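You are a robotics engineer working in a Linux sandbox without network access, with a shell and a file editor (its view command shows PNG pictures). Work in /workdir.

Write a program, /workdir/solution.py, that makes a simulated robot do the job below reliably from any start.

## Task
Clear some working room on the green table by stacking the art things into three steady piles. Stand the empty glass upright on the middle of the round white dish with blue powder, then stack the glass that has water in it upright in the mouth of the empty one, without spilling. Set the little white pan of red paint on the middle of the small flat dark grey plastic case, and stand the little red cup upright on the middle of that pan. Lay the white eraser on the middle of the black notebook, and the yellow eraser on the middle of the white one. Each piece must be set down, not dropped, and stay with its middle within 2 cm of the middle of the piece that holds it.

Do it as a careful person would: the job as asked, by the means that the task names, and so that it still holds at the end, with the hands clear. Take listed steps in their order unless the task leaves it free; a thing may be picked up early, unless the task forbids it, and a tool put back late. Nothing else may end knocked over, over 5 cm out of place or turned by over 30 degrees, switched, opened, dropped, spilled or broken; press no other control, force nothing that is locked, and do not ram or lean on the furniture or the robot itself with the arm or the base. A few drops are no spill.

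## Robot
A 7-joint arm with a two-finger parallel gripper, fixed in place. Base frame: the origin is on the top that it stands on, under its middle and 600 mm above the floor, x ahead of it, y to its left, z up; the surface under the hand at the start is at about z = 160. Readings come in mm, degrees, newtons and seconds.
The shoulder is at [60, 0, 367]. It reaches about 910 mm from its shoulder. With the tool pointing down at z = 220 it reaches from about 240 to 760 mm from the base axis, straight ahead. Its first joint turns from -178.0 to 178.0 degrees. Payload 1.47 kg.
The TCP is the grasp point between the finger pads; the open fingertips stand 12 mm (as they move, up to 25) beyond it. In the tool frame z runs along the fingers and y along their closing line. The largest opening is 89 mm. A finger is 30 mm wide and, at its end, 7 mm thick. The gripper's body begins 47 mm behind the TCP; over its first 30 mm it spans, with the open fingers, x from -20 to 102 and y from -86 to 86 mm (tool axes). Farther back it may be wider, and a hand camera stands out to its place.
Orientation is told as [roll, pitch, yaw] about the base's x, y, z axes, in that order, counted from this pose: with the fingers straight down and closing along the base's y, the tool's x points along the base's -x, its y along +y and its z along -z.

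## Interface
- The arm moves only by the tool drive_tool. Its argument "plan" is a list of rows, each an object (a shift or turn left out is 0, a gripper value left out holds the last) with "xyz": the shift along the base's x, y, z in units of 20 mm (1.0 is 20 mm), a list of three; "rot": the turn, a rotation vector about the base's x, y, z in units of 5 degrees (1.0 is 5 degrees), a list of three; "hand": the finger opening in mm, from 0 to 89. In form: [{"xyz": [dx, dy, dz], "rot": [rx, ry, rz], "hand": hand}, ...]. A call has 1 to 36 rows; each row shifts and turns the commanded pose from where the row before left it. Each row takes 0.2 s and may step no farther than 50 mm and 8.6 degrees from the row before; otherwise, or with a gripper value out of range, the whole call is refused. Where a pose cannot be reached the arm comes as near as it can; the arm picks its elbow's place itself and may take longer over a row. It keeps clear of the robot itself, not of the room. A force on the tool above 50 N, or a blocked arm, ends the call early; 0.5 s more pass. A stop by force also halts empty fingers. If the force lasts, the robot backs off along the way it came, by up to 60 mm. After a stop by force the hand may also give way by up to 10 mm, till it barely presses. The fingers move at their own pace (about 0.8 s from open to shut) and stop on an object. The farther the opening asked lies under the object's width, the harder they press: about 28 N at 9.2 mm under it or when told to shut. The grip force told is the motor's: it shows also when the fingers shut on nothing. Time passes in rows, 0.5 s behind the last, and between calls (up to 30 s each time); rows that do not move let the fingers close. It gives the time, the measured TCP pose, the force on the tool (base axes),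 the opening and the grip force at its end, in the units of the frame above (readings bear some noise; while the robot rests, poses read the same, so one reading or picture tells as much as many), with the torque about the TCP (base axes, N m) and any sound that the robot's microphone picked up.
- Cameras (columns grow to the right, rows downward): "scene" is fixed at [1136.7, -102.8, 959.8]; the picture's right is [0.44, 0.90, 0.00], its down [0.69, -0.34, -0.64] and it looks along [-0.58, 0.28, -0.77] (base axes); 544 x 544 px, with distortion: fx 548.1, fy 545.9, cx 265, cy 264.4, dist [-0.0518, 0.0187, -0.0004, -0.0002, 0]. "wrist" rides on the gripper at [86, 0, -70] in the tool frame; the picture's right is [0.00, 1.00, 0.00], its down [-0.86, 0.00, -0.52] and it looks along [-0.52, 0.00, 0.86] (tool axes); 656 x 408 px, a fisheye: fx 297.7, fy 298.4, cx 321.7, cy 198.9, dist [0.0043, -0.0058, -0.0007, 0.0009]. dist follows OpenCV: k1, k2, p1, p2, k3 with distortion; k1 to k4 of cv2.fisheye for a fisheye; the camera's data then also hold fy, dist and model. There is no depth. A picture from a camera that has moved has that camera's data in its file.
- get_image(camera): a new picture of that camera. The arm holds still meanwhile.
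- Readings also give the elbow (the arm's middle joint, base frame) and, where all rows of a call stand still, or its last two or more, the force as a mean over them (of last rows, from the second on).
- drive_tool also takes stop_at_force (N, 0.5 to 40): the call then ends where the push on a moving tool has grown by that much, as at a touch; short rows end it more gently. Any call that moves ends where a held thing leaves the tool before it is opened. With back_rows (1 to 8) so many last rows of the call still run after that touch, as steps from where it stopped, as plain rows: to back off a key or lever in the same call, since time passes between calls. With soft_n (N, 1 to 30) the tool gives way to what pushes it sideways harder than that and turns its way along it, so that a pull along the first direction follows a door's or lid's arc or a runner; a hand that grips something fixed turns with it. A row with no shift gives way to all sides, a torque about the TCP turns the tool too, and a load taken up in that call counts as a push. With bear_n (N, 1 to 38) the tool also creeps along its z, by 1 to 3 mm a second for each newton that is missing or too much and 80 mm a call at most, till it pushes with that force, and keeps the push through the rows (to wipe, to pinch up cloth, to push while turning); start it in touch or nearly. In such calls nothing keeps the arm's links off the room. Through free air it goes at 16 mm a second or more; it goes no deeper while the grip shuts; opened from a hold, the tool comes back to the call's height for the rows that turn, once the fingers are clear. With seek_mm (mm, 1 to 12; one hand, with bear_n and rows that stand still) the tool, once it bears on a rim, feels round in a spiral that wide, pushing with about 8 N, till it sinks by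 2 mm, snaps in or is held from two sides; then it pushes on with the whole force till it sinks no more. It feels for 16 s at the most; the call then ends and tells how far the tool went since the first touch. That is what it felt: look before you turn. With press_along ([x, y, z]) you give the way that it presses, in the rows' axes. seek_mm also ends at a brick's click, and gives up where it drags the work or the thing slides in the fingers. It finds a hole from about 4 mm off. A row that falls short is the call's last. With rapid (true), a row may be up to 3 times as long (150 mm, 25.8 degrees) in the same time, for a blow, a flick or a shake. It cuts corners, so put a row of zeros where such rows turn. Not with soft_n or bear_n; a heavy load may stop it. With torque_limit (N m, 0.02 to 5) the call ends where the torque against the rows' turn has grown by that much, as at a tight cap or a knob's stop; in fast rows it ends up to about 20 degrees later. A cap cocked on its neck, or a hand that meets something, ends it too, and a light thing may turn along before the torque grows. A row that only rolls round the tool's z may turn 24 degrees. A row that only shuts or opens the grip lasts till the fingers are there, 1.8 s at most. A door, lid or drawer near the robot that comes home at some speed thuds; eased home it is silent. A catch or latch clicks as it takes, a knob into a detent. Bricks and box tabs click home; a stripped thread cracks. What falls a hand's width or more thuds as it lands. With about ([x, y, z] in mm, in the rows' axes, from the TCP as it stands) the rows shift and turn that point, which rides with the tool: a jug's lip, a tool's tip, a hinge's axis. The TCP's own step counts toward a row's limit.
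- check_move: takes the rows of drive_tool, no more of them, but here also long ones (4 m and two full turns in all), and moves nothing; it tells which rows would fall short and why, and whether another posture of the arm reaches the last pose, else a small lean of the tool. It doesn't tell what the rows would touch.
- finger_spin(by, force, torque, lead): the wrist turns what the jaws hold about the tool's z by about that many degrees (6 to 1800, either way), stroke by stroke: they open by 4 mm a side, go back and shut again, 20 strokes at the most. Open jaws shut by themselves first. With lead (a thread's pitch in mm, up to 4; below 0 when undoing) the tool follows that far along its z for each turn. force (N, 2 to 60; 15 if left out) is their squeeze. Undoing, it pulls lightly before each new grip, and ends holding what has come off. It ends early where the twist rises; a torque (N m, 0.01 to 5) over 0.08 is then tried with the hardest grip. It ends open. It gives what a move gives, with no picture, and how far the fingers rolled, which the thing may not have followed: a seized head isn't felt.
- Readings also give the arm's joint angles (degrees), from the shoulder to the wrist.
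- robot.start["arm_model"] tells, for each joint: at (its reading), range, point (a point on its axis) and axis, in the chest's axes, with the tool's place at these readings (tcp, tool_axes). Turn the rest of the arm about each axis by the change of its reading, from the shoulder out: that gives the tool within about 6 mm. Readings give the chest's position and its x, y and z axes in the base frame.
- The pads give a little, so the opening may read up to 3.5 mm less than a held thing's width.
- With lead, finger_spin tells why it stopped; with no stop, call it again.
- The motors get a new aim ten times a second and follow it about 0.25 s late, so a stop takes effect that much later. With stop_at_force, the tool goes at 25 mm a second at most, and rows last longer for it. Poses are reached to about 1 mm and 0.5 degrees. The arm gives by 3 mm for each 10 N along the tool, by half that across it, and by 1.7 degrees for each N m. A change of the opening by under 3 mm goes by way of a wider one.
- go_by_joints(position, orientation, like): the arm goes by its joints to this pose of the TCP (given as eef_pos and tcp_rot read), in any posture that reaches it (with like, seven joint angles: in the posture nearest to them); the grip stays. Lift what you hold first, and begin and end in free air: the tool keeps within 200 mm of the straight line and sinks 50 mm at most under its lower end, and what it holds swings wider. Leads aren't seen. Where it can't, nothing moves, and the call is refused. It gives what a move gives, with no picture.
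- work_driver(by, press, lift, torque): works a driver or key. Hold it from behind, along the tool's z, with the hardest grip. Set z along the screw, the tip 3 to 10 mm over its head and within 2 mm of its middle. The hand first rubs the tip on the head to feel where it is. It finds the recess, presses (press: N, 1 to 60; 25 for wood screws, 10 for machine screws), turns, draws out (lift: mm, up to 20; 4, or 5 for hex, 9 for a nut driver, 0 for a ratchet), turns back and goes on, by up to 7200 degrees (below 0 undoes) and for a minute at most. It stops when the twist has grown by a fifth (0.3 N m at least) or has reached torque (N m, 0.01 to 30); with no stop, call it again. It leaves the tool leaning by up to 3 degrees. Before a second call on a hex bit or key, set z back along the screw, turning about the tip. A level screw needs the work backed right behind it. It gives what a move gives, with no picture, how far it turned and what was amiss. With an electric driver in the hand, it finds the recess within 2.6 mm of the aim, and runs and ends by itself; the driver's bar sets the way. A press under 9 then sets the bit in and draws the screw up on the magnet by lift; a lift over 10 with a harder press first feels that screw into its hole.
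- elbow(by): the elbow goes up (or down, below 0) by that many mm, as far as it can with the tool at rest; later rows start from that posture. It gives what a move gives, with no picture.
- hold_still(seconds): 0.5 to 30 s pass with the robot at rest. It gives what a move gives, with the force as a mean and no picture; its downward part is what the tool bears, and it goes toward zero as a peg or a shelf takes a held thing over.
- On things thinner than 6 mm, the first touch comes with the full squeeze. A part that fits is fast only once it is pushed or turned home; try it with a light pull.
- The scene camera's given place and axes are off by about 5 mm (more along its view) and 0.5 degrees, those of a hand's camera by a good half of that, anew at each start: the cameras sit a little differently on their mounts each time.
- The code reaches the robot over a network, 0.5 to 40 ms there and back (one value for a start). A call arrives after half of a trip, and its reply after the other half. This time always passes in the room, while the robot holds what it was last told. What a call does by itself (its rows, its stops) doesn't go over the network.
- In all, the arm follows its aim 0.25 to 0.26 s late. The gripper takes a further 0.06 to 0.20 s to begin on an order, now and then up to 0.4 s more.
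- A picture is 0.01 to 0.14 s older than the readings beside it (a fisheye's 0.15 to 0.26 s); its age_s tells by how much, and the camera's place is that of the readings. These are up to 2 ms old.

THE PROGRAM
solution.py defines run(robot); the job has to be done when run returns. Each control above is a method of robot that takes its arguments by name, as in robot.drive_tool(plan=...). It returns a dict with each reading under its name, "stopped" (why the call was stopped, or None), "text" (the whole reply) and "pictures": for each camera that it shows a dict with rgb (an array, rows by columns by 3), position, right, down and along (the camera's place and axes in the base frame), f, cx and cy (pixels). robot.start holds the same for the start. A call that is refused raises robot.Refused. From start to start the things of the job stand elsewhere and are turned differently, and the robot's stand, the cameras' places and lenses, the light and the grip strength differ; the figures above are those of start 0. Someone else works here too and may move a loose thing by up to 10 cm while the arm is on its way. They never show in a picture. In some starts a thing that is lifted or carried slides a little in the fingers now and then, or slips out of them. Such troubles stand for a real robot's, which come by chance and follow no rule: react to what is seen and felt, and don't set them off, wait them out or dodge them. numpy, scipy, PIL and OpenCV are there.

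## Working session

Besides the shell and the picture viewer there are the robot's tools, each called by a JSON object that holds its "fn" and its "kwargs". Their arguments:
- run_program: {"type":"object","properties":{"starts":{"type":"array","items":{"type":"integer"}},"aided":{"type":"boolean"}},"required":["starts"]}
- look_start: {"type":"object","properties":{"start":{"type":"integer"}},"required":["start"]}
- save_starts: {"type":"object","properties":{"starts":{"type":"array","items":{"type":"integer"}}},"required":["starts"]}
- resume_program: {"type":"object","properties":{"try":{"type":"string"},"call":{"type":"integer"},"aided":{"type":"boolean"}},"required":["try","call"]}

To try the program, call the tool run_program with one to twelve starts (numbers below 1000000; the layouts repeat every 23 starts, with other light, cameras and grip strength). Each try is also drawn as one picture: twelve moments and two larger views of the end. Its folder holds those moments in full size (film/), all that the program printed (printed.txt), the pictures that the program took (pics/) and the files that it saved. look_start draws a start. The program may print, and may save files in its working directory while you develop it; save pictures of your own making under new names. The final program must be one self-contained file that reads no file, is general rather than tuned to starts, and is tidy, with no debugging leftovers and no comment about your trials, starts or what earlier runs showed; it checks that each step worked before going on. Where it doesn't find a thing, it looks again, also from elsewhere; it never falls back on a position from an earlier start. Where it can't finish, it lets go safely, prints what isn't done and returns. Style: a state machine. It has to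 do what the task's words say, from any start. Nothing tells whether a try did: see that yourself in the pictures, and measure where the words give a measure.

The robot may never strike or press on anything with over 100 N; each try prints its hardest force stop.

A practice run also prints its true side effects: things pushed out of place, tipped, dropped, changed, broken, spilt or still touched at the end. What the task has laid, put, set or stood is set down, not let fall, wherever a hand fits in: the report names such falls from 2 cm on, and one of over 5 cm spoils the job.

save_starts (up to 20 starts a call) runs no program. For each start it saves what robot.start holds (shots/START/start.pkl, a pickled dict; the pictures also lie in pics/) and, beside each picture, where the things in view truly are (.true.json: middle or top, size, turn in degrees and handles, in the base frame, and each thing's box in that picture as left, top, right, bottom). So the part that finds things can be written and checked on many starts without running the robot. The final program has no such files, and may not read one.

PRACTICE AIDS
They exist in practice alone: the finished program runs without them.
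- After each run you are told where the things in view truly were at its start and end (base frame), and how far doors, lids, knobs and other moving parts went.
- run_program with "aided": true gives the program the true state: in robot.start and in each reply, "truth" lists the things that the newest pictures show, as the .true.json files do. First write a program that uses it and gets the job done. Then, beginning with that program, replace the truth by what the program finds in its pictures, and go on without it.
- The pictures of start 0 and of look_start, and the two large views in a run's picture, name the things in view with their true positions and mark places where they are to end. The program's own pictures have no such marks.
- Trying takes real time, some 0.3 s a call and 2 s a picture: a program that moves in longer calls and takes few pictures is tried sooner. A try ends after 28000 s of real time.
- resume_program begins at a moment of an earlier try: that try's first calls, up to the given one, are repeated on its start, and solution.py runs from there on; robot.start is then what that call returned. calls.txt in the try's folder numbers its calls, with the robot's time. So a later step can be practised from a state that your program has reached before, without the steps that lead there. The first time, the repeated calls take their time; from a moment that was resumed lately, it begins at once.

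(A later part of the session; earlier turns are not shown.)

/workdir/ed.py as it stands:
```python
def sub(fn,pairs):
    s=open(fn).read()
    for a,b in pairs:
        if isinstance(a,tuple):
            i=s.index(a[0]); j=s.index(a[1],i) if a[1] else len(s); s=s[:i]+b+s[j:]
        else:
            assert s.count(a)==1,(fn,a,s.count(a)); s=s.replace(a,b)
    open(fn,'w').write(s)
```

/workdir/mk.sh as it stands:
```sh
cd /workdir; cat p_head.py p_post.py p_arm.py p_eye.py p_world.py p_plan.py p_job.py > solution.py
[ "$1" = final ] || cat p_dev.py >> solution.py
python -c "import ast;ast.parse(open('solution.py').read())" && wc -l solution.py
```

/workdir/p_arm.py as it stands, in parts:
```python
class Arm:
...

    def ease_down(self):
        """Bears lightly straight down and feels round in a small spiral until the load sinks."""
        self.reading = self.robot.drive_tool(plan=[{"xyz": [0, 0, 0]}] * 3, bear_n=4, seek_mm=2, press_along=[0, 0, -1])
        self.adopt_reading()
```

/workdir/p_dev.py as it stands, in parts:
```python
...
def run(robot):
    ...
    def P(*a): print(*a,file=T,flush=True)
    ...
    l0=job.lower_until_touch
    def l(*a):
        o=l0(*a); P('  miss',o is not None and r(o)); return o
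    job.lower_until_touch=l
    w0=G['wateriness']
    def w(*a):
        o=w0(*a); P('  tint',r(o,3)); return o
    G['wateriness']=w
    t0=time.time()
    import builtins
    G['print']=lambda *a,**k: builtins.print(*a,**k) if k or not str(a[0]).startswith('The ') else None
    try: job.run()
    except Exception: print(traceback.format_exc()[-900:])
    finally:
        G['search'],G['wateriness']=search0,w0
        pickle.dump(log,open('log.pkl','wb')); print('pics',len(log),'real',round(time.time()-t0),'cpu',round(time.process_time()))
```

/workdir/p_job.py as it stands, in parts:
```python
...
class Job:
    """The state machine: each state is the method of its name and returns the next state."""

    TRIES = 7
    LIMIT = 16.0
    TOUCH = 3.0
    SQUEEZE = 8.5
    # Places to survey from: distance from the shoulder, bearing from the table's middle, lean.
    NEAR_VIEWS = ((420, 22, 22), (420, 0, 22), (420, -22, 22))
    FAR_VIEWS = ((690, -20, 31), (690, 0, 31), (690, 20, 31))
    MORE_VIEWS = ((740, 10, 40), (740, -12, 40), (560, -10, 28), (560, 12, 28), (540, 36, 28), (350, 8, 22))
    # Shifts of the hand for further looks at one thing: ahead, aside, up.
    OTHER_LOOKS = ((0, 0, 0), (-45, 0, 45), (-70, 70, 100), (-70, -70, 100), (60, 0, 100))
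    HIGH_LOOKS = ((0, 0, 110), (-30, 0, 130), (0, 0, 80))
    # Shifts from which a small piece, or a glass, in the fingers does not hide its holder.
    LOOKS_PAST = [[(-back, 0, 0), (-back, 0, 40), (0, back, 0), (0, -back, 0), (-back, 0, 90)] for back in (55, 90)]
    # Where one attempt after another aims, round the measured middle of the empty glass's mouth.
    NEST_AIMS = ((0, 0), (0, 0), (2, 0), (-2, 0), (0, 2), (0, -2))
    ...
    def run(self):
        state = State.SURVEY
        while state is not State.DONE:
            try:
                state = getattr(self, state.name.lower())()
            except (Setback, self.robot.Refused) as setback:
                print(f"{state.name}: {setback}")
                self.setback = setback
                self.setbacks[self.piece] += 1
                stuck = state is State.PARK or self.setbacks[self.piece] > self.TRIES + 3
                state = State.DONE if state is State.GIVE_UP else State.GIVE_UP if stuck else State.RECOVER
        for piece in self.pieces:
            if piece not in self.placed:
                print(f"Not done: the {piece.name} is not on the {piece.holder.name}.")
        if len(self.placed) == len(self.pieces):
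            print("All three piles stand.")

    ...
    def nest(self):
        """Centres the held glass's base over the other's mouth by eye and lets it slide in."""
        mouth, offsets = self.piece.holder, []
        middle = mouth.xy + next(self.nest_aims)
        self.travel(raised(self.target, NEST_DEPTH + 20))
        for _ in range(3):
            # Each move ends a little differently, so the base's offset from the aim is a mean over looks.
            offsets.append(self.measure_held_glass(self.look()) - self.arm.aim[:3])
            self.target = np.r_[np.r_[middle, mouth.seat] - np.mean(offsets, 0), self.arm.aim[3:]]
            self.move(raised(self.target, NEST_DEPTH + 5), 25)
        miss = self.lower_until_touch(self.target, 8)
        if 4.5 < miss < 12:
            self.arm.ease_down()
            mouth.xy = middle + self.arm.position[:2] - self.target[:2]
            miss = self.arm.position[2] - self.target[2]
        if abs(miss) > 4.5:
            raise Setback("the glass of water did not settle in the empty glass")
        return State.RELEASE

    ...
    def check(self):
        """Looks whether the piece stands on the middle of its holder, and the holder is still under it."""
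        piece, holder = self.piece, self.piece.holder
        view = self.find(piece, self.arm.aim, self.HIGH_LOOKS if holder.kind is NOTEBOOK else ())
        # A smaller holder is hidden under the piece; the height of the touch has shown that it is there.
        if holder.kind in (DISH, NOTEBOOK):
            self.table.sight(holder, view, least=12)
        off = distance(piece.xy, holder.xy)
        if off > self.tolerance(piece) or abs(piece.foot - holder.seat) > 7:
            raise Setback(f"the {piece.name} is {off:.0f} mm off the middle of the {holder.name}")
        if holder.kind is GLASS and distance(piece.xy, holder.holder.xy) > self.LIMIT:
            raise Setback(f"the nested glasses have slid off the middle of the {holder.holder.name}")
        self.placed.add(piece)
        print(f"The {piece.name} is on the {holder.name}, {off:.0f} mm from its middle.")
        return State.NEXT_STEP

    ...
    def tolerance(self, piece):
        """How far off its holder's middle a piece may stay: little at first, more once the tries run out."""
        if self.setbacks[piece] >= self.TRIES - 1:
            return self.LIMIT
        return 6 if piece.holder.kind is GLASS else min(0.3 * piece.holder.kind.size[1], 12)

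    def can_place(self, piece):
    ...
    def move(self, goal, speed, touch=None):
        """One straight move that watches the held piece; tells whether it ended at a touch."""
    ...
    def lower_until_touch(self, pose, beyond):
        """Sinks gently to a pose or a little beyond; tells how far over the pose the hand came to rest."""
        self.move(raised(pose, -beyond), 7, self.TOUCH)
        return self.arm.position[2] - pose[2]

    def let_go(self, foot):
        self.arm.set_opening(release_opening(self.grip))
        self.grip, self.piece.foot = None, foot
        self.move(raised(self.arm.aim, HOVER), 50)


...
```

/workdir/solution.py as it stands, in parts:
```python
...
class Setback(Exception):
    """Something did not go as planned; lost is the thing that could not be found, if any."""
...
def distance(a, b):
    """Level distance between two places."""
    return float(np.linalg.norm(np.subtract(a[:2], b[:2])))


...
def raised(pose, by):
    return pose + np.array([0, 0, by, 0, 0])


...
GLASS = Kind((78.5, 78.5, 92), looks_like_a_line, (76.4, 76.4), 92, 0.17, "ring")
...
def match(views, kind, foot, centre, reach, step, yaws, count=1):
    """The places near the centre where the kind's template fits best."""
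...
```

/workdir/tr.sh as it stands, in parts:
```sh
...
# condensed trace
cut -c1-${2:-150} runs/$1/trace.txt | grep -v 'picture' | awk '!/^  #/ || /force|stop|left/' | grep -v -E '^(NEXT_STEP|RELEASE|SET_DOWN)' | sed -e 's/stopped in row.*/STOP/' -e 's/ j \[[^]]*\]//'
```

{"fn": "run_program", "kwargs": {"starts": [1027,1015,1026], "aided": true}}

```text
start 1027: the program ran to its end; ended at 222 s after 86 calls; force stops 0; side effects: spare glass tipped; picture: runs/033_start1027/film.png
truly, at the start (base frame, mm): spare glass middle [784.0, 344.0, 206.0], turned -15.0 degrees; chalk powder dish middle [740.0, 220.0, 165.0], turned 180.0 degrees; water glass middle [951.0, -80.0, 206.0], turned -137.0 degrees; watercolour pan middle [463.0, 290.0, 166.0], turned -165.0 degrees; chalk case middle [566.0, 287.0, 165.0], turned -54.0 degrees; mixing cup middle [402.0, 132.0, 170.0], turned -61.0 degrees; sleeved eraser middle [587.0, 212.0, 166.0], turned 180.0 degrees; notebook middle [495.0, 472.0, 167.0], turned 37.0 degrees; soft art eraser middle [405.0, 243.0, 166.0], turned 180.0 degrees; chalk case lid middle [566.0, 287.0, 171.0], turned to -0.0 degrees (shut 0.0, open 140.0); electric pencil sharpener cord middle [545.0, 84.0, 168.0]; electric pencil sharpener plug middle [450.0, 45.0, 175.0], turned 180.0 degrees; electric pencil sharpener middle [700.0, 55.0, 216.0], turned 180.0 degrees; shavings drawer middle [700.0, 77.0, 186.0], turned 180.0 degrees; light box power button middle [445.0, -45.0, 182.0], slid to -0.0 (shut 0.0, open 2.0)
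truly, at the end (base frame, mm): spare glass middle [977.0, 177.0, 197.0], turned -7.0 degrees; chalk powder dish middle [740.0, 220.0, 165.0], turned 180.0 degrees; water glass middle [806.0, 245.0, 212.0], turned -111.0 degrees; watercolour pan middle [463.0, 290.0, 166.0], turned -165.0 degrees; chalk case middle [566.0, 287.0, 165.0], turned -54.0 degrees; mixing cup middle [402.0, 132.0, 170.0], turned -61.0 degrees; sleeved eraser middle [587.0, 212.0, 166.0], turned 180.0 degrees; notebook middle [495.0, 472.0, 167.0], turned 37.0 degrees; soft art eraser middle [405.0, 243.0, 166.0], turned 180.0 degrees; electric pencil sharpener middle [700.0, 54.0, 216.0], turned 180.0 degrees; shavings drawer middle [698.0, 80.0, 187.0], turned 180.0 degrees; chalk stub middle [990.0, 350.0, 163.0], turned 180.0 degrees; chalk case lid middle [566.0, 287.0, 171.0], turned to -0.0 degrees (shut 0.0, open 140.0); electric pencil sharpener cord middle [545.0, 84.0, 168.0]; fine paintbrush middle [1088.0, 264.0, 162.0], turned 158.0 degrees; kneaded eraser middle [1096.0, 281.0, 168.0]
truly, parts that move: chalk case lid turns from 0 (shut) to 140 (open) degrees: -0 at the start, -0 to -0 on the way, -0 at the end; light box power button slides from 0 (shut) to 2 (open) mm: -0 at the start, -0 to -0 on the way, -0 at the end
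CHECK: the nested glasses have slid off the middle of the dish
CARRY: the empty glass is not to be seen
PUT_BACK: the empty glass is out of reach
PUT_BACK: the empty glass is out of reach
PUT_BACK: the empty glass is out of reach
PUT_BACK: the empty glass is out of reach
PUT_BACK: the empty glass is out of reach
PUT_BACK: the empty glass is out of reach
PUT_BACK: the empty glass is out of reach
PUT_BACK: the empty glass is out of reach
PUT_BACK: the empty glass is out of reach
Not done: the glass of water is not on the empty glass.
Not done: the paint pan is not on the grey case.
Not done: the red cup is not on the paint pan.
Not done: the white eraser is not on the notebook.
Not done: the yellow eraser is not on the white eraser.
pics 24 real 493 cpu 48

start 1015: the program ran to its end; ended at 268 s after 117 calls; force stops 0; side effects: none; picture: runs/033_start1015/film.png
truly, at the start (base frame, mm): spare glass middle [806.0, 337.0, 206.0], turned 32.0 degrees; chalk powder dish middle [728.0, 202.0, 165.0], turned -115.0 degrees; water glass middle [853.0, 45.0, 206.0], turned -147.0 degrees; watercolour pan middle [421.0, 175.0, 166.0], turned -66.0 degrees; chalk case middle [580.0, 281.0, 165.0], turned 105.0 degrees; mixing cup middle [446.0, 276.0, 170.0], turned 56.0 degrees; sleeved eraser middle [574.0, 159.0, 166.0], turned 180.0 degrees; notebook middle [494.0, 460.0, 167.0], turned -28.0 degrees; soft art eraser middle [421.0, 109.0, 166.0], turned 180.0 degrees; light box power button middle [445.0, -45.0, 182.0], slid to -0.0 (shut 0.0, open 2.0); spray bottle trigger middle [142.0, -196.0, 225.0], turned to -0.0 degrees (shut 0.0, open 20.0); electric pencil sharpener plug middle [450.0, 45.0, 175.0], turned 180.0 degrees
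truly, at the end (base frame, mm): spare glass middle [727.0, 199.0, 215.0], turned -22.0 degrees; chalk powder dish middle [728.0, 202.0, 165.0], turned -115.0 degrees; water glass middle [727.0, 199.0, 289.0], turned -114.0 degrees; watercolour pan middle [421.0, 175.0, 166.0], turned -66.0 degrees; chalk case middle [580.0, 281.0, 165.0], turned 105.0 degrees; mixing cup middle [446.0, 276.0, 170.0], turned 56.0 degrees; sleeved eraser middle [574.0, 159.0, 166.0], turned 180.0 degrees; notebook middle [494.0, 460.0, 167.0], turned -28.0 degrees; soft art eraser middle [421.0, 109.0, 166.0], turned 180.0 degrees; electric pencil sharpener plug middle [450.0, 45.0, 175.0], turned 180.0 degrees; electric pencil sharpener cord middle [545.0, 84.0, 168.0]; light box power button middle [445.0, -45.0, 182.0], slid to -0.0 (shut 0.0, open 2.0); chalk case lid middle [580.0, 281.0, 171.0], turned to -0.0 degrees (shut 0.0, open 140.0); electric pencil sharpener middle [700.0, 55.0, 216.0], turned 180.0 degrees; shavings drawer middle [700.0, 77.0, 186.0], turned 180.0 degrees
truly, parts that move: light box power button slides from 0 (shut) to 2 (open) mm: -0 at the start, -0 to -0 on the way, -0 at the end; spray bottle trigger turns from 0 (shut) to 20 (open) degrees: -0 at the start, -0 to -0 on the way, -0 at the end; chalk case lid turns from 0 (shut) to 140 (open) degrees: -0 at the start, -0 to -0 on the way, -0 at the end
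CHECK: the nested glasses have slid off the middle of the dish
CARRY: the empty glass has left the middle of the dish
All three piles stand.
pics 31 real 567 cpu 57

start 1026: the program ran to its end; ended at 262 s after 116 calls; force stops 0; side effects: none; picture: runs/033_start1026/film.png
truly, at the start (base frame, mm): spare glass middle [584.0, 286.0, 206.0], turned 175.0 degrees; chalk powder dish middle [879.0, 236.0, 165.0], turned 23.0 degrees; water glass middle [720.0, 237.0, 206.0], turned 84.0 degrees; watercolour pan middle [446.0, 203.0, 166.0], turned -151.0 degrees; chalk case middle [556.0, 158.0, 165.0], turned -7.0 degrees; mixing cup middle [482.0, 331.0, 170.0], turned 157.0 degrees; sleeved eraser middle [677.0, 153.0, 166.0], turned 180.0 degrees; notebook middle [506.0, 498.0, 167.0], turned 76.0 degrees; soft art eraser middle [388.0, 287.0, 166.0], turned 180.0 degrees; electric pencil sharpener plug middle [450.0, 45.0, 175.0], turned 180.0 degrees; light box power button middle [445.0, -45.0, 182.0], slid to -0.0 (shut 0.0, open 2.0); electric pencil sharpener cord middle [545.0, 84.0, 168.0]; chalk case lid middle [556.0, 158.0, 171.0], turned to -0.0 degrees (shut 0.0, open 140.0); electric pencil sharpener middle [700.0, 55.0, 216.0], turned 180.0 degrees
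truly, at the end (base frame, mm): spare glass middle [885.0, 251.0, 215.0], turned 168.0 degrees; chalk powder dish middle [879.0, 236.0, 165.0], turned 23.0 degrees; water glass middle [884.0, 250.0, 290.0], turned 82.0 degrees; watercolour pan middle [446.0, 203.0, 166.0], turned -151.0 degrees; chalk case middle [556.0, 158.0, 165.0], turned -7.0 degrees; mixing cup middle [482.0, 331.0, 170.0], turned 157.0 degrees; sleeved eraser middle [677.0, 153.0, 166.0], turned 180.0 degrees; notebook middle [506.0, 498.0, 167.0], turned 76.0 degrees; soft art eraser middle [388.0, 287.0, 166.0], turned 180.0 degrees; electric pencil sharpener plug middle [450.0, 45.0, 175.0], turned 180.0 degrees; chalk case lid middle [556.0, 158.0, 171.0], turned to -0.0 degrees (shut 0.0, open 140.0); electric pencil sharpener cord middle [545.0, 84.0, 168.0]; light box power button middle [445.0, -45.0, 182.0], slid to -0.0 (shut 0.0, open 2.0); electric pencil sharpener middle [700.0, 55.0, 216.0], turned 180.0 degrees; shavings drawer middle [700.0, 77.0, 186.0], turned 180.0 degrees
truly, parts that move: light box power button slides from 0 (shut) to 2 (open) mm: -0 at the start, -0 to -0 on the way, -0 at the end; chalk case lid turns from 0 (shut) to 140 (open) degrees: -0 at the start, -0 to -0 on the way, -0 at the end
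CHECK: the nested glasses have slid off the middle of the dish
CARRY: the empty glass has left the middle of the dish
All three piles stand.
pics 31 real 542 cpu 44
```

```bash
cd /workdir; f(){ sed -e 's/ j \[[^]]*\]//' -e 's/stopped in row.*/STOP/' | cut -c1-125 | grep -v -E 'picture|^NEXT'; }; sed -n '/^NEST/,/^RECOVER/p' runs/033_start1027/trace.txt | f | tail -12; echo ...; awk '/FAKE/{p=1} p' runs/033_start1027/trace.txt | sed -n '/^TAKE/,/SETBACK/p' | f | head -22; echo ==== 1026; tac runs/033_start1026/trace.txt | sed '/^CARRY empty/q' | tac | f | grep -v -E '^  #.*[0-9] +$' | head -48
```

```text
  base [740.02, 221.84, 265.87] to holder [0.55, 0.14] tilt [-0.31, 0.46] ahead 12.8 drop 79.0
  #54 drive 137.0 [728.2, 216.7, 344.9] F [0.1, 0.2, -3.9] op 78.0   
  #55 drive 141.7 [728.2, 217.2, 322.4] F [-0.8, 1.0, -3.0] op 78.0 3.0 STOP
  miss 1.3
RELEASE glass of water
  #56 drive 142.8 [728.1, 216.9, 323.1] F [-0.2, -0.1, 0.4] op 88.5   
  #57 drive 144.9 [728.7, 216.1, 383.8] F [-0.1, -0.1, 0.6] op 88.5   
  FAKE dish shift
CHECK glass of water
  sight glass of water True [740.0, 221.7] 242.0 err [-0.0, 0.7] scores [0.91]
  SETBACK the nested glasses have slid off the middle of the dish
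RECOVER glass of water
...
TAKE glass of water
  plan [740.2, 221.4, 321.0, 18.0, 50.0] w 78.5 open 89.0 ahead 0 turn 0 room [51.2]
  #61 drive 148.4 [740.0, 221.7, 380.8] F [0.0, 0.7, -0.4] op 88.5   
  #62 drive 150.1 [739.1, 221.0, 366.3] F [0.1, -0.3, 0.0] op 88.5 3.0  
  #63 drive 156.8 [740.5, 221.8, 320.0] F [0.2, -0.5, -0.1] op 88.5 3.0  
  #64 drive 158.4 [740.6, 221.3, 320.2] F [0.0, -0.8, -0.2] op 78.1   
  #65 drive 160.2 [739.7, 221.7, 350.3] F [0.1, 0.1, -6.9] op 78.1   
CARRY glass of water
  TRUTH spare glass [739.0, 222.0, 245.0] -> [746.0, 153.0, 205.0] tilt 94
  #66 drive 162.3 [739.3, 221.6, 380.7] F [0.8, -0.2, -3.4] op 78.1   
  TRUTH spare glass [746.0, 153.0, 205.0] -> [977.0, 177.0, 197.0] tilt 87
  #67 drive 164.6 [711.9, 306.9, 380.7] F [0.9, -0.4, -3.1] op 78.1   
  #68 drive 165.9 [711.9, 307.1, 366.2] F [0.2, -0.3, -3.1] op 78.1   
  sight empty glass False [739.5, 221.7] 169.0 err [-237.5, 44.7] scores [0.18]
  #70 drive 168.8 [739.5, 221.7, 366.7] F [-0.1, -0.8, -3.3] op 78.1   
  sight empty glass False [739.5, 221.7] 169.0 err [-237.5, 44.7] scores []
  #72 drive 171.3 [696.0, 207.7, 410.7] F [-0.7, -0.3, -4.5] op 78.1   
  sight empty glass False [739.5, 221.7] 169.0 err [-237.5, 44.7] scores [0.37]
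  #74 drive 174.3 [651.0, 265.7, 466.1] F [0.3, -0.7, -4.5] op 78.1   
  sight empty glass False [739.5, 221.7] 169.0 err [-237.5, 44.7] scores []
  #76 drive 178.1 [695.8, 132.6, 466.4] F [-0.6, -0.4, -4.6] op 78.1   
  sight empty glass False [739.5, 221.7] 169.0 err [-237.5, 44.7] scores [0.23]
==== 1026
CARRY empty glass
  sight dish False [878.4, 254.1] 160.0 err [-0.6, 18.1] scores []
  sight dish True [878.9, 249.1] 160.0 err [-0.1, 13.1] scores [0.54]
  base [879.49, 253.76, 214.49] to holder [0.56, 4.67] tilt [0.0, 0.0] ahead 0.1 drop 79.3
SET_DOWN empty glass
  #87 drive 206.8 [879.2, 249.4, 248.6] F [-0.6, 0.2, -1.3] op 78.4 3.0 STOP
  miss 0.3
RELEASE empty glass
CHECK empty glass
  sight empty glass True [879.1, 249.0] 169.0 err [-0.9, -1.0] scores [0.85]
  sight dish True [878.9, 249.1] 160.0 err [-0.1, 13.1] scores [0.46]
APPROACH glass of water
  sight glass of water True [722.4, 236.6] 160.0 err [-0.6, -0.4] scores [0.93, 0.3]
TAKE glass of water
  plan [722.4, 236.6, 239.0, 19.7, 50.0] w 78.5 open 89.0 ahead 0 turn 0 room [25.7]
CARRY glass of water
  sight empty glass True [879.2, 249.5] 169.0 err [-0.8, -0.5] scores [0.67]
  base [792.14, 220.83, 286.83] to holder [-87.02, -28.66] tilt [-0.74, -0.75] ahead -0.9 drop 79.9
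NEST glass of water
  base [878.53, 249.33, 280.96] to holder [-0.58, 0.32] tilt [-0.74, -0.75] ahead -1.1 drop 79.4
  base [879.64, 248.38, 264.77] to holder [0.53, -0.64] tilt [-0.74, -0.75] ahead -1.2 drop 79.7
  base [879.03, 248.62, 266.66] to holder [-0.09, -0.4] tilt [-0.75, -0.75] ahead -0.9 drop 79.3
  #109 drive 243.9 [880.0, 250.1, 328.6] F [-0.3, -0.2, -1.9] op 79.5 3.0 STOP
  miss 6.6
  TRUTH spare glass [880.0, 250.0, 215.0] -> [885.0, 251.0, 215.0] tilt 0
  #110 drive 252.7 [880.3, 249.2, 323.5] F [0.4, 0.9, -1.4] op 79.5  STOP
RELEASE glass of water
CHECK glass of water
  sight glass of water True [880.7, 248.8] 242.0 err [-3.3, -1.2] scores [0.89, 0.18]
INSPECT 
INSPECT 
INSPECT 
PARK 
```

```bash
cd /workdir && python - <<'E'
import glob,re,collections
import numpy as np
W=collections.defaultdict(list)
for r in glob.glob('runs/02[78]*/trace.txt')+glob.glob('runs/030*/trace.txt'):
    st=None
    for l in open(r):
        if re.match('[A-Z]',l): st=l.strip()
        g=re.match(r'  #\d+ drive [\d.]+ \[.*?\] F (\[.*?\])',l)
        if g and st.startswith('CARRY') and 'glass' in st: W[st].append(eval(g.group(1))[2])
for k,v in W.items(): print(k,len(v),np.round([np.mean(v),np.std(v)],2))
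from ed import sub
sub('p_arm.py',[('''    def ease_down(self):''','''    def weigh(self):
        """The mean downward pull on the resting tool."""
        self.reading = self.robot.hold_still(seconds=1.5)
        return -self.reading["force"][2]

    def ease_down(self):''')])
sub('p_job.py',[
('''        if holder.kind is GLASS and distance(piece.xy, holder.holder.xy) > self.LIMIT:
            raise Setback(f"the nested glasses have slid off the middle of the {holder.holder.name}")
''','''        if holder.kind is GLASS and distance(piece.xy, holder.holder.xy) > self.ALLOWED:
            # Nested glasses may wedge, so they are not pulled apart to mend this.
            self.placed.discard(holder)
            self.setbacks[holder] = self.TRIES
'''),
('''    LIMIT = 16.0
''','''    ALLOWED = 20.0
'''),
('''        if self.setbacks[piece] >= self.TRIES - 1:
            return self.LIMIT
        return 6 if piece.holder.kind is GLASS else min(0.3 * piece.holder.kind.size[1], 12)
''','''        if self.setbacks[piece] >= self.TRIES - 1 or piece.holder.kind is GLASS:
            return self.ALLOWED - 4
        return min(0.3 * piece.holder.kind.size[1], 12)
'''),
('''        miss = self.lower_until_touch(self.target, 8)
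        if 4.5''','''        weight = self.arm.weigh()
        miss = self.lower_until_touch(self.target, 8)
        if 4.5'''),
('''        if abs(miss) > 4.5:
''','''        if abs(miss) > 4.5 and not self.wedged(weight):
'''),
('''    def let_go(self, foot):''','''    def wedged(self, weight):
        """Lifts the held glass a little; if the other comes along, sets both down again and tells so."""
        rest = self.arm.aim
        self.move(raised(rest, 6), 10)
        if self.arm.weigh() < weight + 1.1:
            return False
        self.lower_until_touch(rest, 2)
        return True

    def let_go(self, foot):'''),
('''print(f"Not done: the {piece.name} is not on the {piece.holder.name}.")''','''print(f"Not done: the {piece.name} is not on the middle of the {piece.holder.name}.")'''),
])
s=open('p_dev.py').read()
s=s.replace("    t0=time.time()\n","""    l1=job.lower_until_touch; fakes=[]
    def l2(*a):
        o=l1(*a)
        if job.state=='nest' and a[1]==8 and abs(o)<4.5 and len(fakes)<4: fakes.append(1); P('  FAKE failed nest'); return 13
        return o
    job.lower_until_touch=l2
    g0=job.arm.weigh
    def g(): o=g0(); P('  weigh',o); return o
    job.arm.weigh=g
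    i0=job.next_step
    def i1():
        if job.full in job.placed: job.pieces[2:]=[]; job.uninspected[1:]=[]
        return i0()
    job.next_step=i1
    t0=time.time()
""")
open('p_dev_wedge.py','w').write(s)
E
grep -n LIMIT p_*.py; sh mk.sh final; cat p_dev_wedge.py >> solution.py
```

```text
CARRY empty glass 21 [-2.77  0.5 ]
CARRY glass of water 48 [-3.79  0.59]
1322 solution.py
```

{"fn": "run_program", "kwargs": {"starts": [1027,1026,1011], "aided": true}}

```text
start 1027: the program ran to its end; ended at 162 s after 62 calls; force stops 0; side effects: none; picture: runs/034_start1027/film.png
truly, at the start (base frame, mm): spare glass middle [784.0, 344.0, 206.0], turned -15.0 degrees; chalk powder dish middle [740.0, 220.0, 165.0], turned 180.0 degrees; water glass middle [951.0, -80.0, 206.0], turned -137.0 degrees; watercolour pan middle [463.0, 290.0, 166.0], turned -165.0 degrees; chalk case middle [566.0, 287.0, 165.0], turned -54.0 degrees; mixing cup middle [402.0, 132.0, 170.0], turned -61.0 degrees; sleeved eraser middle [587.0, 212.0, 166.0], turned 180.0 degrees; notebook middle [495.0, 472.0, 167.0], turned 37.0 degrees; soft art eraser middle [405.0, 243.0, 166.0], turned 180.0 degrees; chalk case lid middle [566.0, 287.0, 171.0], turned to -0.0 degrees (shut 0.0, open 140.0); electric pencil sharpener cord middle [545.0, 84.0, 168.0]; electric pencil sharpener plug middle [450.0, 45.0, 175.0], turned 180.0 degrees; electric pencil sharpener middle [700.0, 55.0, 216.0], turned 180.0 degrees; shavings drawer middle [700.0, 77.0, 186.0], turned 180.0 degrees; light box power button middle [445.0, -45.0, 182.0], slid to -0.0 (shut 0.0, open 2.0)
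truly, at the end (base frame, mm): spare glass middle [740.0, 220.0, 215.0], turned -23.0 degrees; chalk powder dish middle [740.0, 219.0, 165.0], turned -180.0 degrees; water glass middle [740.0, 220.0, 289.0], turned -114.0 degrees; watercolour pan middle [463.0, 290.0, 166.0], turned -165.0 degrees; chalk case middle [566.0, 287.0, 165.0], turned -54.0 degrees; mixing cup middle [402.0, 132.0, 170.0], turned -61.0 degrees; sleeved eraser middle [587.0, 212.0, 166.0], turned 180.0 degrees; notebook middle [495.0, 472.0, 167.0], turned 37.0 degrees; soft art eraser middle [405.0, 243.0, 166.0], turned 180.0 degrees; electric pencil sharpener plug middle [450.0, 45.0, 175.0], turned 180.0 degrees; electric pencil sharpener cord middle [545.0, 84.0, 168.0]; chalk case lid middle [566.0, 287.0, 171.0], turned to -0.0 degrees (shut 0.0, open 140.0); light box power button middle [445.0, -45.0, 182.0], slid to -0.0 (shut 0.0, open 2.0); electric pencil sharpener middle [700.0, 55.0, 216.0], turned 180.0 degrees; shavings drawer middle [700.0, 77.0, 186.0], turned 180.0 degrees
truly, parts that move: chalk case lid turns from 0 (shut) to 140 (open) degrees: -0 at the start, -0 to -0 on the way, -0 at the end; light box power button slides from 0 (shut) to 2 (open) mm: -0 at the start, -0 to -0 on the way, -0 at the end
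All three piles stand.
pics 18 real 320 cpu 53

start 1026: the program ran to its end; ended at 144 s after 64 calls; force stops 0; side effects: none; picture: runs/034_start1026/film.png
truly, at the start (base frame, mm): spare glass middle [584.0, 286.0, 206.0], turned 175.0 degrees; chalk powder dish middle [879.0, 236.0, 165.0], turned 23.0 degrees; water glass middle [720.0, 237.0, 206.0], turned 84.0 degrees; watercolour pan middle [446.0, 203.0, 166.0], turned -151.0 degrees; chalk case middle [556.0, 158.0, 165.0], turned -7.0 degrees; mixing cup middle [482.0, 331.0, 170.0], turned 157.0 degrees; sleeved eraser middle [677.0, 153.0, 166.0], turned 180.0 degrees; notebook middle [506.0, 498.0, 167.0], turned 76.0 degrees; soft art eraser middle [388.0, 287.0, 166.0], turned 180.0 degrees; electric pencil sharpener plug middle [450.0, 45.0, 175.0], turned 180.0 degrees; light box power button middle [445.0, -45.0, 182.0], slid to -0.0 (shut 0.0, open 2.0); electric pencil sharpener cord middle [545.0, 84.0, 168.0]; chalk case lid middle [556.0, 158.0, 171.0], turned to -0.0 degrees (shut 0.0, open 140.0); electric pencil sharpener middle [700.0, 55.0, 216.0], turned 180.0 degrees
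truly, at the end (base frame, mm): spare glass middle [877.0, 234.0, 215.0], turned 168.0 degrees; chalk powder dish middle [879.0, 236.0, 165.0], turned 23.0 degrees; water glass middle [875.0, 233.0, 291.0], turned 80.0 degrees; watercolour pan middle [446.0, 203.0, 166.0], turned -151.0 degrees; chalk case middle [556.0, 158.0, 165.0], turned -7.0 degrees; mixing cup middle [482.0, 331.0, 170.0], turned 157.0 degrees; sleeved eraser middle [677.0, 153.0, 166.0], turned 180.0 degrees; notebook middle [506.0, 498.0, 167.0], turned 76.0 degrees; soft art eraser middle [388.0, 287.0, 166.0], turned 180.0 degrees; electric pencil sharpener plug middle [450.0, 45.0, 175.0], turned 180.0 degrees; chalk case lid middle [556.0, 158.0, 171.0], turned to -0.0 degrees (shut 0.0, open 140.0); electric pencil sharpener cord middle [545.0, 84.0, 168.0]; light box power button middle [445.0, -45.0, 182.0], slid to -0.0 (shut 0.0, open 2.0); electric pencil sharpener middle [700.0, 55.0, 216.0], turned 180.0 degrees; shavings drawer middle [700.0, 77.0, 186.0], turned 180.0 degrees
truly, parts that move: light box power button slides from 0 (shut) to 2 (open) mm: -0 at the start, -0 to -0 on the way, -0 at the end; chalk case lid turns from 0 (shut) to 140 (open) degrees: -0 at the start, -0 to -0 on the way, -0 at the end
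All three piles stand.
pics 19 real 281 cpu 46

start 1011: the program ran to its end; ended at 192 s after 81 calls; force stops 0; side effects: none; picture: runs/034_start1011/film.png
truly, at the start (base frame, mm): spare glass middle [753.0, 292.0, 206.0], turned -21.0 degrees; chalk powder dish middle [881.0, 187.0, 165.0], turned 11.0 degrees; water glass middle [846.0, 23.0, 206.0], turned 154.0 degrees; watercolour pan middle [489.0, 241.0, 166.0], turned 178.0 degrees; chalk case middle [566.0, 252.0, 165.0], turned 107.0 degrees; mixing cup middle [397.0, 174.0, 170.0], turned 139.0 degrees; sleeved eraser middle [638.0, 192.0, 166.0], turned -180.0 degrees; notebook middle [519.0, 460.0, 167.0], turned 9.0 degrees; soft art eraser middle [530.0, 109.0, 166.0], turned -180.0 degrees; light box power button middle [445.0, -95.0, 182.0], slid to -0.0 (shut 0.0, open 2.0); spray bottle trigger middle [143.0, -246.0, 225.0], turned to -0.0 degrees (shut 0.0, open 20.0); electric pencil sharpener plug middle [450.0, -5.0, 175.0], turned -180.0 degrees; light box middle [610.0, -235.0, 171.0], turned -180.0 degrees
truly, at the end (base frame, mm): spare glass middle [883.0, 193.0, 215.0], turned -28.0 degrees; chalk powder dish middle [881.0, 187.0, 165.0], turned 11.0 degrees; water glass middle [883.0, 193.0, 288.0], turned 168.0 degrees; watercolour pan middle [489.0, 241.0, 166.0], turned 178.0 degrees; chalk case middle [566.0, 252.0, 165.0], turned 107.0 degrees; mixing cup middle [397.0, 174.0, 170.0], turned 139.0 degrees; sleeved eraser middle [638.0, 192.0, 166.0], turned -180.0 degrees; notebook middle [519.0, 460.0, 167.0], turned 9.0 degrees; soft art eraser middle [530.0, 109.0, 166.0], turned -180.0 degrees; electric pencil sharpener plug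 middle [450.0, -5.0, 175.0], turned -180.0 degrees; electric pencil sharpener cord middle [545.0, 34.0, 168.0]; chalk case lid middle [566.0, 252.0, 171.0], turned to -0.0 degrees (shut 0.0, open 140.0); light box power button middle [445.0, -95.0, 182.0], slid to -0.0 (shut 0.0, open 2.0); electric pencil sharpener middle [700.0, 5.0, 216.0], turned -180.0 degrees; shavings drawer middle [700.0, 28.0, 186.0], turned 180.0 degrees
truly, parts that move: light box power button slides from 0 (shut) to 2 (open) mm: -0 at the start, -0 to -0 on the way, -0 at the end; spray bottle trigger turns from 0 (shut) to 20 (open) degrees: -0 at the start, -0 to -0 on the way, -0 at the end; chalk case lid turns from 0 (shut) to 140 (open) degrees: -0 at the start, -0 to -0 on the way, -0 at the end
NEST: the glass of water did not settle in the empty glass
All three piles stand.
pics 23 real 375 cpu 51
```

```bash
cd /workdir && for r in runs/034_*; do echo "== $r"; sed -n '/^NEST/,$p' $r/trace.txt | grep -E 'weigh|miss|FAKE|SETBACK|TRUTH|^RELEASE' | cut -c1-90 | tr '\n' ';' | sed 's/  */ /g'; echo; done
```

```text
== runs/034_start1011
 weigh 4.3; miss 1.4; FAKE failed nest; weigh 3.7; SETBACK the glass of water did not settle in the empty glass; weigh 3.9; miss 6.5;RELEASE glass of water;
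== runs/034_start1026
 weigh 2.9; miss 1.0; FAKE failed nest; weigh 4.3; miss 5.4;RELEASE glass of water;
== runs/034_start1027
 weigh 4.0; miss 8.0;RELEASE glass of water;
```

```bash
cd /workdir && python - <<'E'
from ed import sub
sub('p_arm.py',[('hold_still(seconds=1.5)','hold_still(seconds=3)')])
sub('p_job.py',[
('''        weight = self.arm.weigh()
''',''),
('not self.wedged(weight):','not self.wedged():'),
('def wedged(self, weight):','def wedged(self):'),
('if self.arm.weigh() < weight + 1.1:','if self.arm.weigh() < self.ONE_GLASS:'),
('''    SQUEEZE = 8.5
''','''    SQUEEZE = 8.5
    # Newtons: more than the glass of water weighs, less than both glasses do.
    ONE_GLASS = 5.3
'''),
])
E
sh mk.sh final; cat p_dev_wedge.py >> solution.py
```

```text
1323 solution.py
```

{"fn": "run_program", "kwargs": {"starts": [1026,1030,1032], "aided": true}}

```text
start 1026: the program ran to its end; ended at 146 s after 61 calls; force stops 0; side effects: none; picture: runs/035_start1026/film.png
truly, at the start (base frame, mm): spare glass middle [584.0, 286.0, 206.0], turned 175.0 degrees; chalk powder dish middle [879.0, 236.0, 165.0], turned 23.0 degrees; water glass middle [720.0, 237.0, 206.0], turned 84.0 degrees; watercolour pan middle [446.0, 203.0, 166.0], turned -151.0 degrees; chalk case middle [556.0, 158.0, 165.0], turned -7.0 degrees; mixing cup middle [482.0, 331.0, 170.0], turned 157.0 degrees; sleeved eraser middle [677.0, 153.0, 166.0], turned 180.0 degrees; notebook middle [506.0, 498.0, 167.0], turned 76.0 degrees; soft art eraser middle [388.0, 287.0, 166.0], turned 180.0 degrees; electric pencil sharpener plug middle [450.0, 45.0, 175.0], turned 180.0 degrees; light box power button middle [445.0, -45.0, 182.0], slid to -0.0 (shut 0.0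, open 2.0); electric pencil sharpener cord middle [545.0, 84.0, 168.0]; chalk case lid middle [556.0, 158.0, 171.0], turned to -0.0 degrees (shut 0.0, open 140.0); electric pencil sharpener middle [700.0, 55.0, 216.0], turned 180.0 degrees
truly, at the end (base frame, mm): spare glass middle [882.0, 237.0, 215.0], turned 167.0 degrees; chalk powder dish middle [879.0, 236.0, 165.0], turned 23.0 degrees; water glass middle [880.0, 236.0, 289.0], turned 82.0 degrees; watercolour pan middle [446.0, 203.0, 166.0], turned -151.0 degrees; chalk case middle [556.0, 158.0, 165.0], turned -7.0 degrees; mixing cup middle [482.0, 331.0, 170.0], turned 157.0 degrees; sleeved eraser middle [677.0, 153.0, 166.0], turned 180.0 degrees; notebook middle [506.0, 498.0, 167.0], turned 76.0 degrees; soft art eraser middle [388.0, 287.0, 166.0], turned 180.0 degrees; electric pencil sharpener plug middle [450.0, 45.0, 175.0], turned 180.0 degrees; chalk case lid middle [556.0, 158.0, 171.0], turned to -0.0 degrees (shut 0.0, open 140.0); electric pencil sharpener cord middle [545.0, 84.0, 168.0]; light box power button middle [445.0, -45.0, 182.0], slid to -0.0 (shut 0.0, open 2.0); electric pencil sharpener middle [700.0, 55.0, 216.0], turned 180.0 degrees; shavings drawer middle [700.0, 77.0, 186.0], turned 180.0 degrees
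truly, parts that move: light box power button slides from 0 (shut) to 2 (open) mm: -0 at the start, -0 to -0 on the way, -0 at the end; chalk case lid turns from 0 (shut) to 140 (open) degrees: -0 at the start, -0 to -0 on the way, -0 at the end
All three piles stand.
pics 19 real 260 cpu 49

start 1030: the program ran to its end; ended at 143 s after 59 calls; force stops 0; side effects: none; picture: runs/035_start1030/film.png
truly, at the start (base frame, mm): spare glass middle [726.0, 288.0, 206.0], turned 104.0 degrees; chalk powder dish middle [860.0, 310.0, 165.0], turned -79.0 degrees; water glass middle [922.0, -25.0, 206.0], turned -173.0 degrees; watercolour pan middle [499.0, 293.0, 166.0], turned -28.0 degrees; chalk case middle [671.0, 197.0, 165.0], turned 154.0 degrees; mixing cup middle [487.0, 220.0, 170.0], turned 23.0 degrees; sleeved eraser middle [586.0, 181.0, 166.0], turned 180.0 degrees; notebook middle [460.0, 469.0, 167.0], turned 143.0 degrees; soft art eraser middle [420.0, 146.0, 166.0], turned 180.0 degrees
truly, at the end (base frame, mm): spare glass middle [862.0, 309.0, 215.0], turned 102.0 degrees; chalk powder dish middle [860.0, 310.0, 165.0], turned -79.0 degrees; water glass middle [861.0, 309.0, 288.0], turned -150.0 degrees; watercolour pan middle [499.0, 293.0, 166.0], turned -28.0 degrees; chalk case middle [671.0, 197.0, 165.0], turned 154.0 degrees; mixing cup middle [487.0, 220.0, 170.0], turned 23.0 degrees; sleeved eraser middle [586.0, 181.0, 166.0], turned 180.0 degrees; notebook middle [460.0, 469.0, 167.0], turned 143.0 degrees; soft art eraser middle [420.0, 146.0, 166.0], turned 180.0 degrees; electric pencil sharpener plug middle [450.0, 45.0, 175.0], turned 180.0 degrees; electric pencil sharpener cord middle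 [545.0, 84.0, 168.0]; light box power button middle [445.0, -45.0, 182.0], slid to -0.0 (shut 0.0, open 2.0); electric pencil sharpener middle [700.0, 55.0, 216.0], turned 180.0 degrees; chalk case lid middle [671.0, 197.0, 171.0], turned to -0.0 degrees (shut 0.0, open 140.0); shavings drawer middle [700.0, 77.0, 186.0], turned 180.0 degrees
truly, parts that move: light box power button slides from 0 (shut) to 2 (open) mm: -0 at the start, -0 to -0 on the way, -0 at the end; chalk case lid turns from 0 (shut) to 140 (open) degrees: -0 at the start, -0 to -0 on the way, -0 at the end
All three piles stand.
pics 18 real 250 cpu 45

start 1032: the program ran to its end; ended at 171 s after 73 calls; force stops 0; side effects: none; picture: runs/035_start1032/film.png
truly, at the start (base frame, mm): spare glass middle [680.0, 360.0, 206.0], turned 180.0 degrees; chalk powder dish middle [819.0, 274.0, 165.0], turned -123.0 degrees; water glass middle [913.0, -42.0, 206.0], turned 111.0 degrees; watercolour pan middle [607.0, 268.0, 166.0], turned -150.0 degrees; chalk case middle [540.0, 300.0, 165.0], turned 180.0 degrees; mixing cup middle [530.0, 173.0, 170.0], turned -21.0 degrees; sleeved eraser middle [754.0, 149.0, 166.0], turned 180.0 degrees; notebook middle [555.0, 528.0, 167.0], turned 179.0 degrees; soft art eraser middle [388.0, 121.0, 166.0], turned 180.0 degrees; chalk case lid middle [540.0, 300.0, 171.0], turned to -0.0 degrees (shut 0.0, open 140.0)
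truly, at the end (base frame, mm): spare glass middle [821.0, 275.0, 215.0], turned 170.0 degrees; chalk powder dish middle [819.0, 274.0, 165.0], turned -123.0 degrees; water glass middle [821.0, 275.0, 289.0], turned 134.0 degrees; watercolour pan middle [607.0, 268.0, 166.0], turned -150.0 degrees; chalk case middle [540.0, 300.0, 165.0], turned 180.0 degrees; mixing cup middle [530.0, 173.0, 170.0], turned -21.0 degrees; sleeved eraser middle [754.0, 149.0, 166.0], turned 180.0 degrees; notebook middle [555.0, 528.0, 167.0], turned 179.0 degrees; soft art eraser middle [388.0, 121.0, 166.0], turned 180.0 degrees; electric pencil sharpener plug middle [450.0, 45.0, 175.0], turned 180.0 degrees; electric pencil sharpener cord middle [545.0, 84.0, 168.0]; chalk case lid middle [540.0, 300.0, 171.0], turned to -0.0 degrees (shut 0.0, open 140.0); light box power button middle [445.0, -45.0, 182.0], slid to -0.0 (shut 0.0, open 2.0); electric pencil sharpener middle [700.0, 55.0, 216.0], turned 180.0 degrees; shavings drawer middle [700.0, 77.0, 186.0], turned 180.0 degrees
truly, parts that move: chalk case lid turns from 0 (shut) to 140 (open) degrees: -0 at the start, -0 to -0 on the way, -0 at the end; light box power button slides from 0 (shut) to 2 (open) mm: -0 at the start, -0 to -0 on the way, -0 at the end
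NEST: the glass of water did not settle in the empty glass
All three piles stand.
pics 22 real 297 cpu 51
```

```bash
cd /workdir && for r in runs/035_*; do echo "== $r"; sed -n '/^NEST/,$p' $r/trace.txt | grep -E 'weigh|miss|FAKE|SETBACK|TRUTH|^RELEASE' | cut -c1-90 | tr '\n' ';' | sed -e 's/  */ /g' -e 's/the glass of water did not settle in the empty glass//g'; echo; done
```

```text
== runs/035_start1026
 miss 7.3;RELEASE glass of water;
== runs/035_start1030
 miss 6.8;RELEASE glass of water;
== runs/035_start1032
 miss 1.0; FAKE failed nest; weigh 4.6; SETBACK ; miss 7.1;RELEASE glass of water;
```

```bash
cd /workdir && sh mk.sh final && cp solution.py v/final_d.py && wc solution.py && awk 'length>120' solution.py | wc -l; grep -n -i -E 'open\(|pickle|truth|trace|debug|trial' solution.py; python3 -m py_compile solution.py && echo ok; diff v/final_c.py v/final_d.py
```

```text
1323 solution.py
 1323  7501 62399 solution.py
0
ok
206a207,211
>     def weigh(self):
>         """The mean downward pull on the resting tool."""
>         self.reading = self.robot.hold_still(seconds=3)
>         return -self.reading["force"][2]
> 
929c934
<     LIMIT = 16.0
---
>     ALLOWED = 20.0
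931a937,938
>     # Newtons: more than the glass of water weighs, less than both glasses do.
>     ONE_GLASS = 5.3
976c983
<                 print(f"Not done: the {piece.name} is not on the {piece.holder.name}.")
---
>                 print(f"Not done: the {piece.name} is not on the middle of the {piece.holder.name}.")
1097c1104
<         if abs(miss) > 4.5:
---
>         if abs(miss) > 4.5 and not self.wedged():
1114a1122,1125
>         if holder.kind is GLASS and distance(piece.xy, holder.holder.xy) > self.ALLOWED:
>             # Nested glasses may wedge, so they are not pulled apart to mend this.
>             self.placed.discard(holder)
>             self.setbacks[holder] = self.TRIES
1169,1171c1180,1182
<         if self.setbacks[piece] >= self.TRIES - 1:
<             return self.LIMIT
<         return 6 if piece.holder.kind is GLASS else min(0.3 * piece.holder.kind.size[1], 12)
---
>         if self.setbacks[piece] >= self.TRIES - 1 or piece.holder.kind is GLASS:
>             return self.ALLOWED - 4
>         return min(0.3 * piece.holder.kind.size[1], 12)
1294a1306,1314
> 
>     def wedged(self):
>         """Lifts the held glass a little; if the other comes along, sets both down again and tells so."""
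>         rest = self.arm.aim
>         self.move(raised(rest, 6), 10)
>         if self.arm.weigh() < self.ONE_GLASS:
>             return False
>         self.lower_until_touch(rest, 2)
>         return True
```

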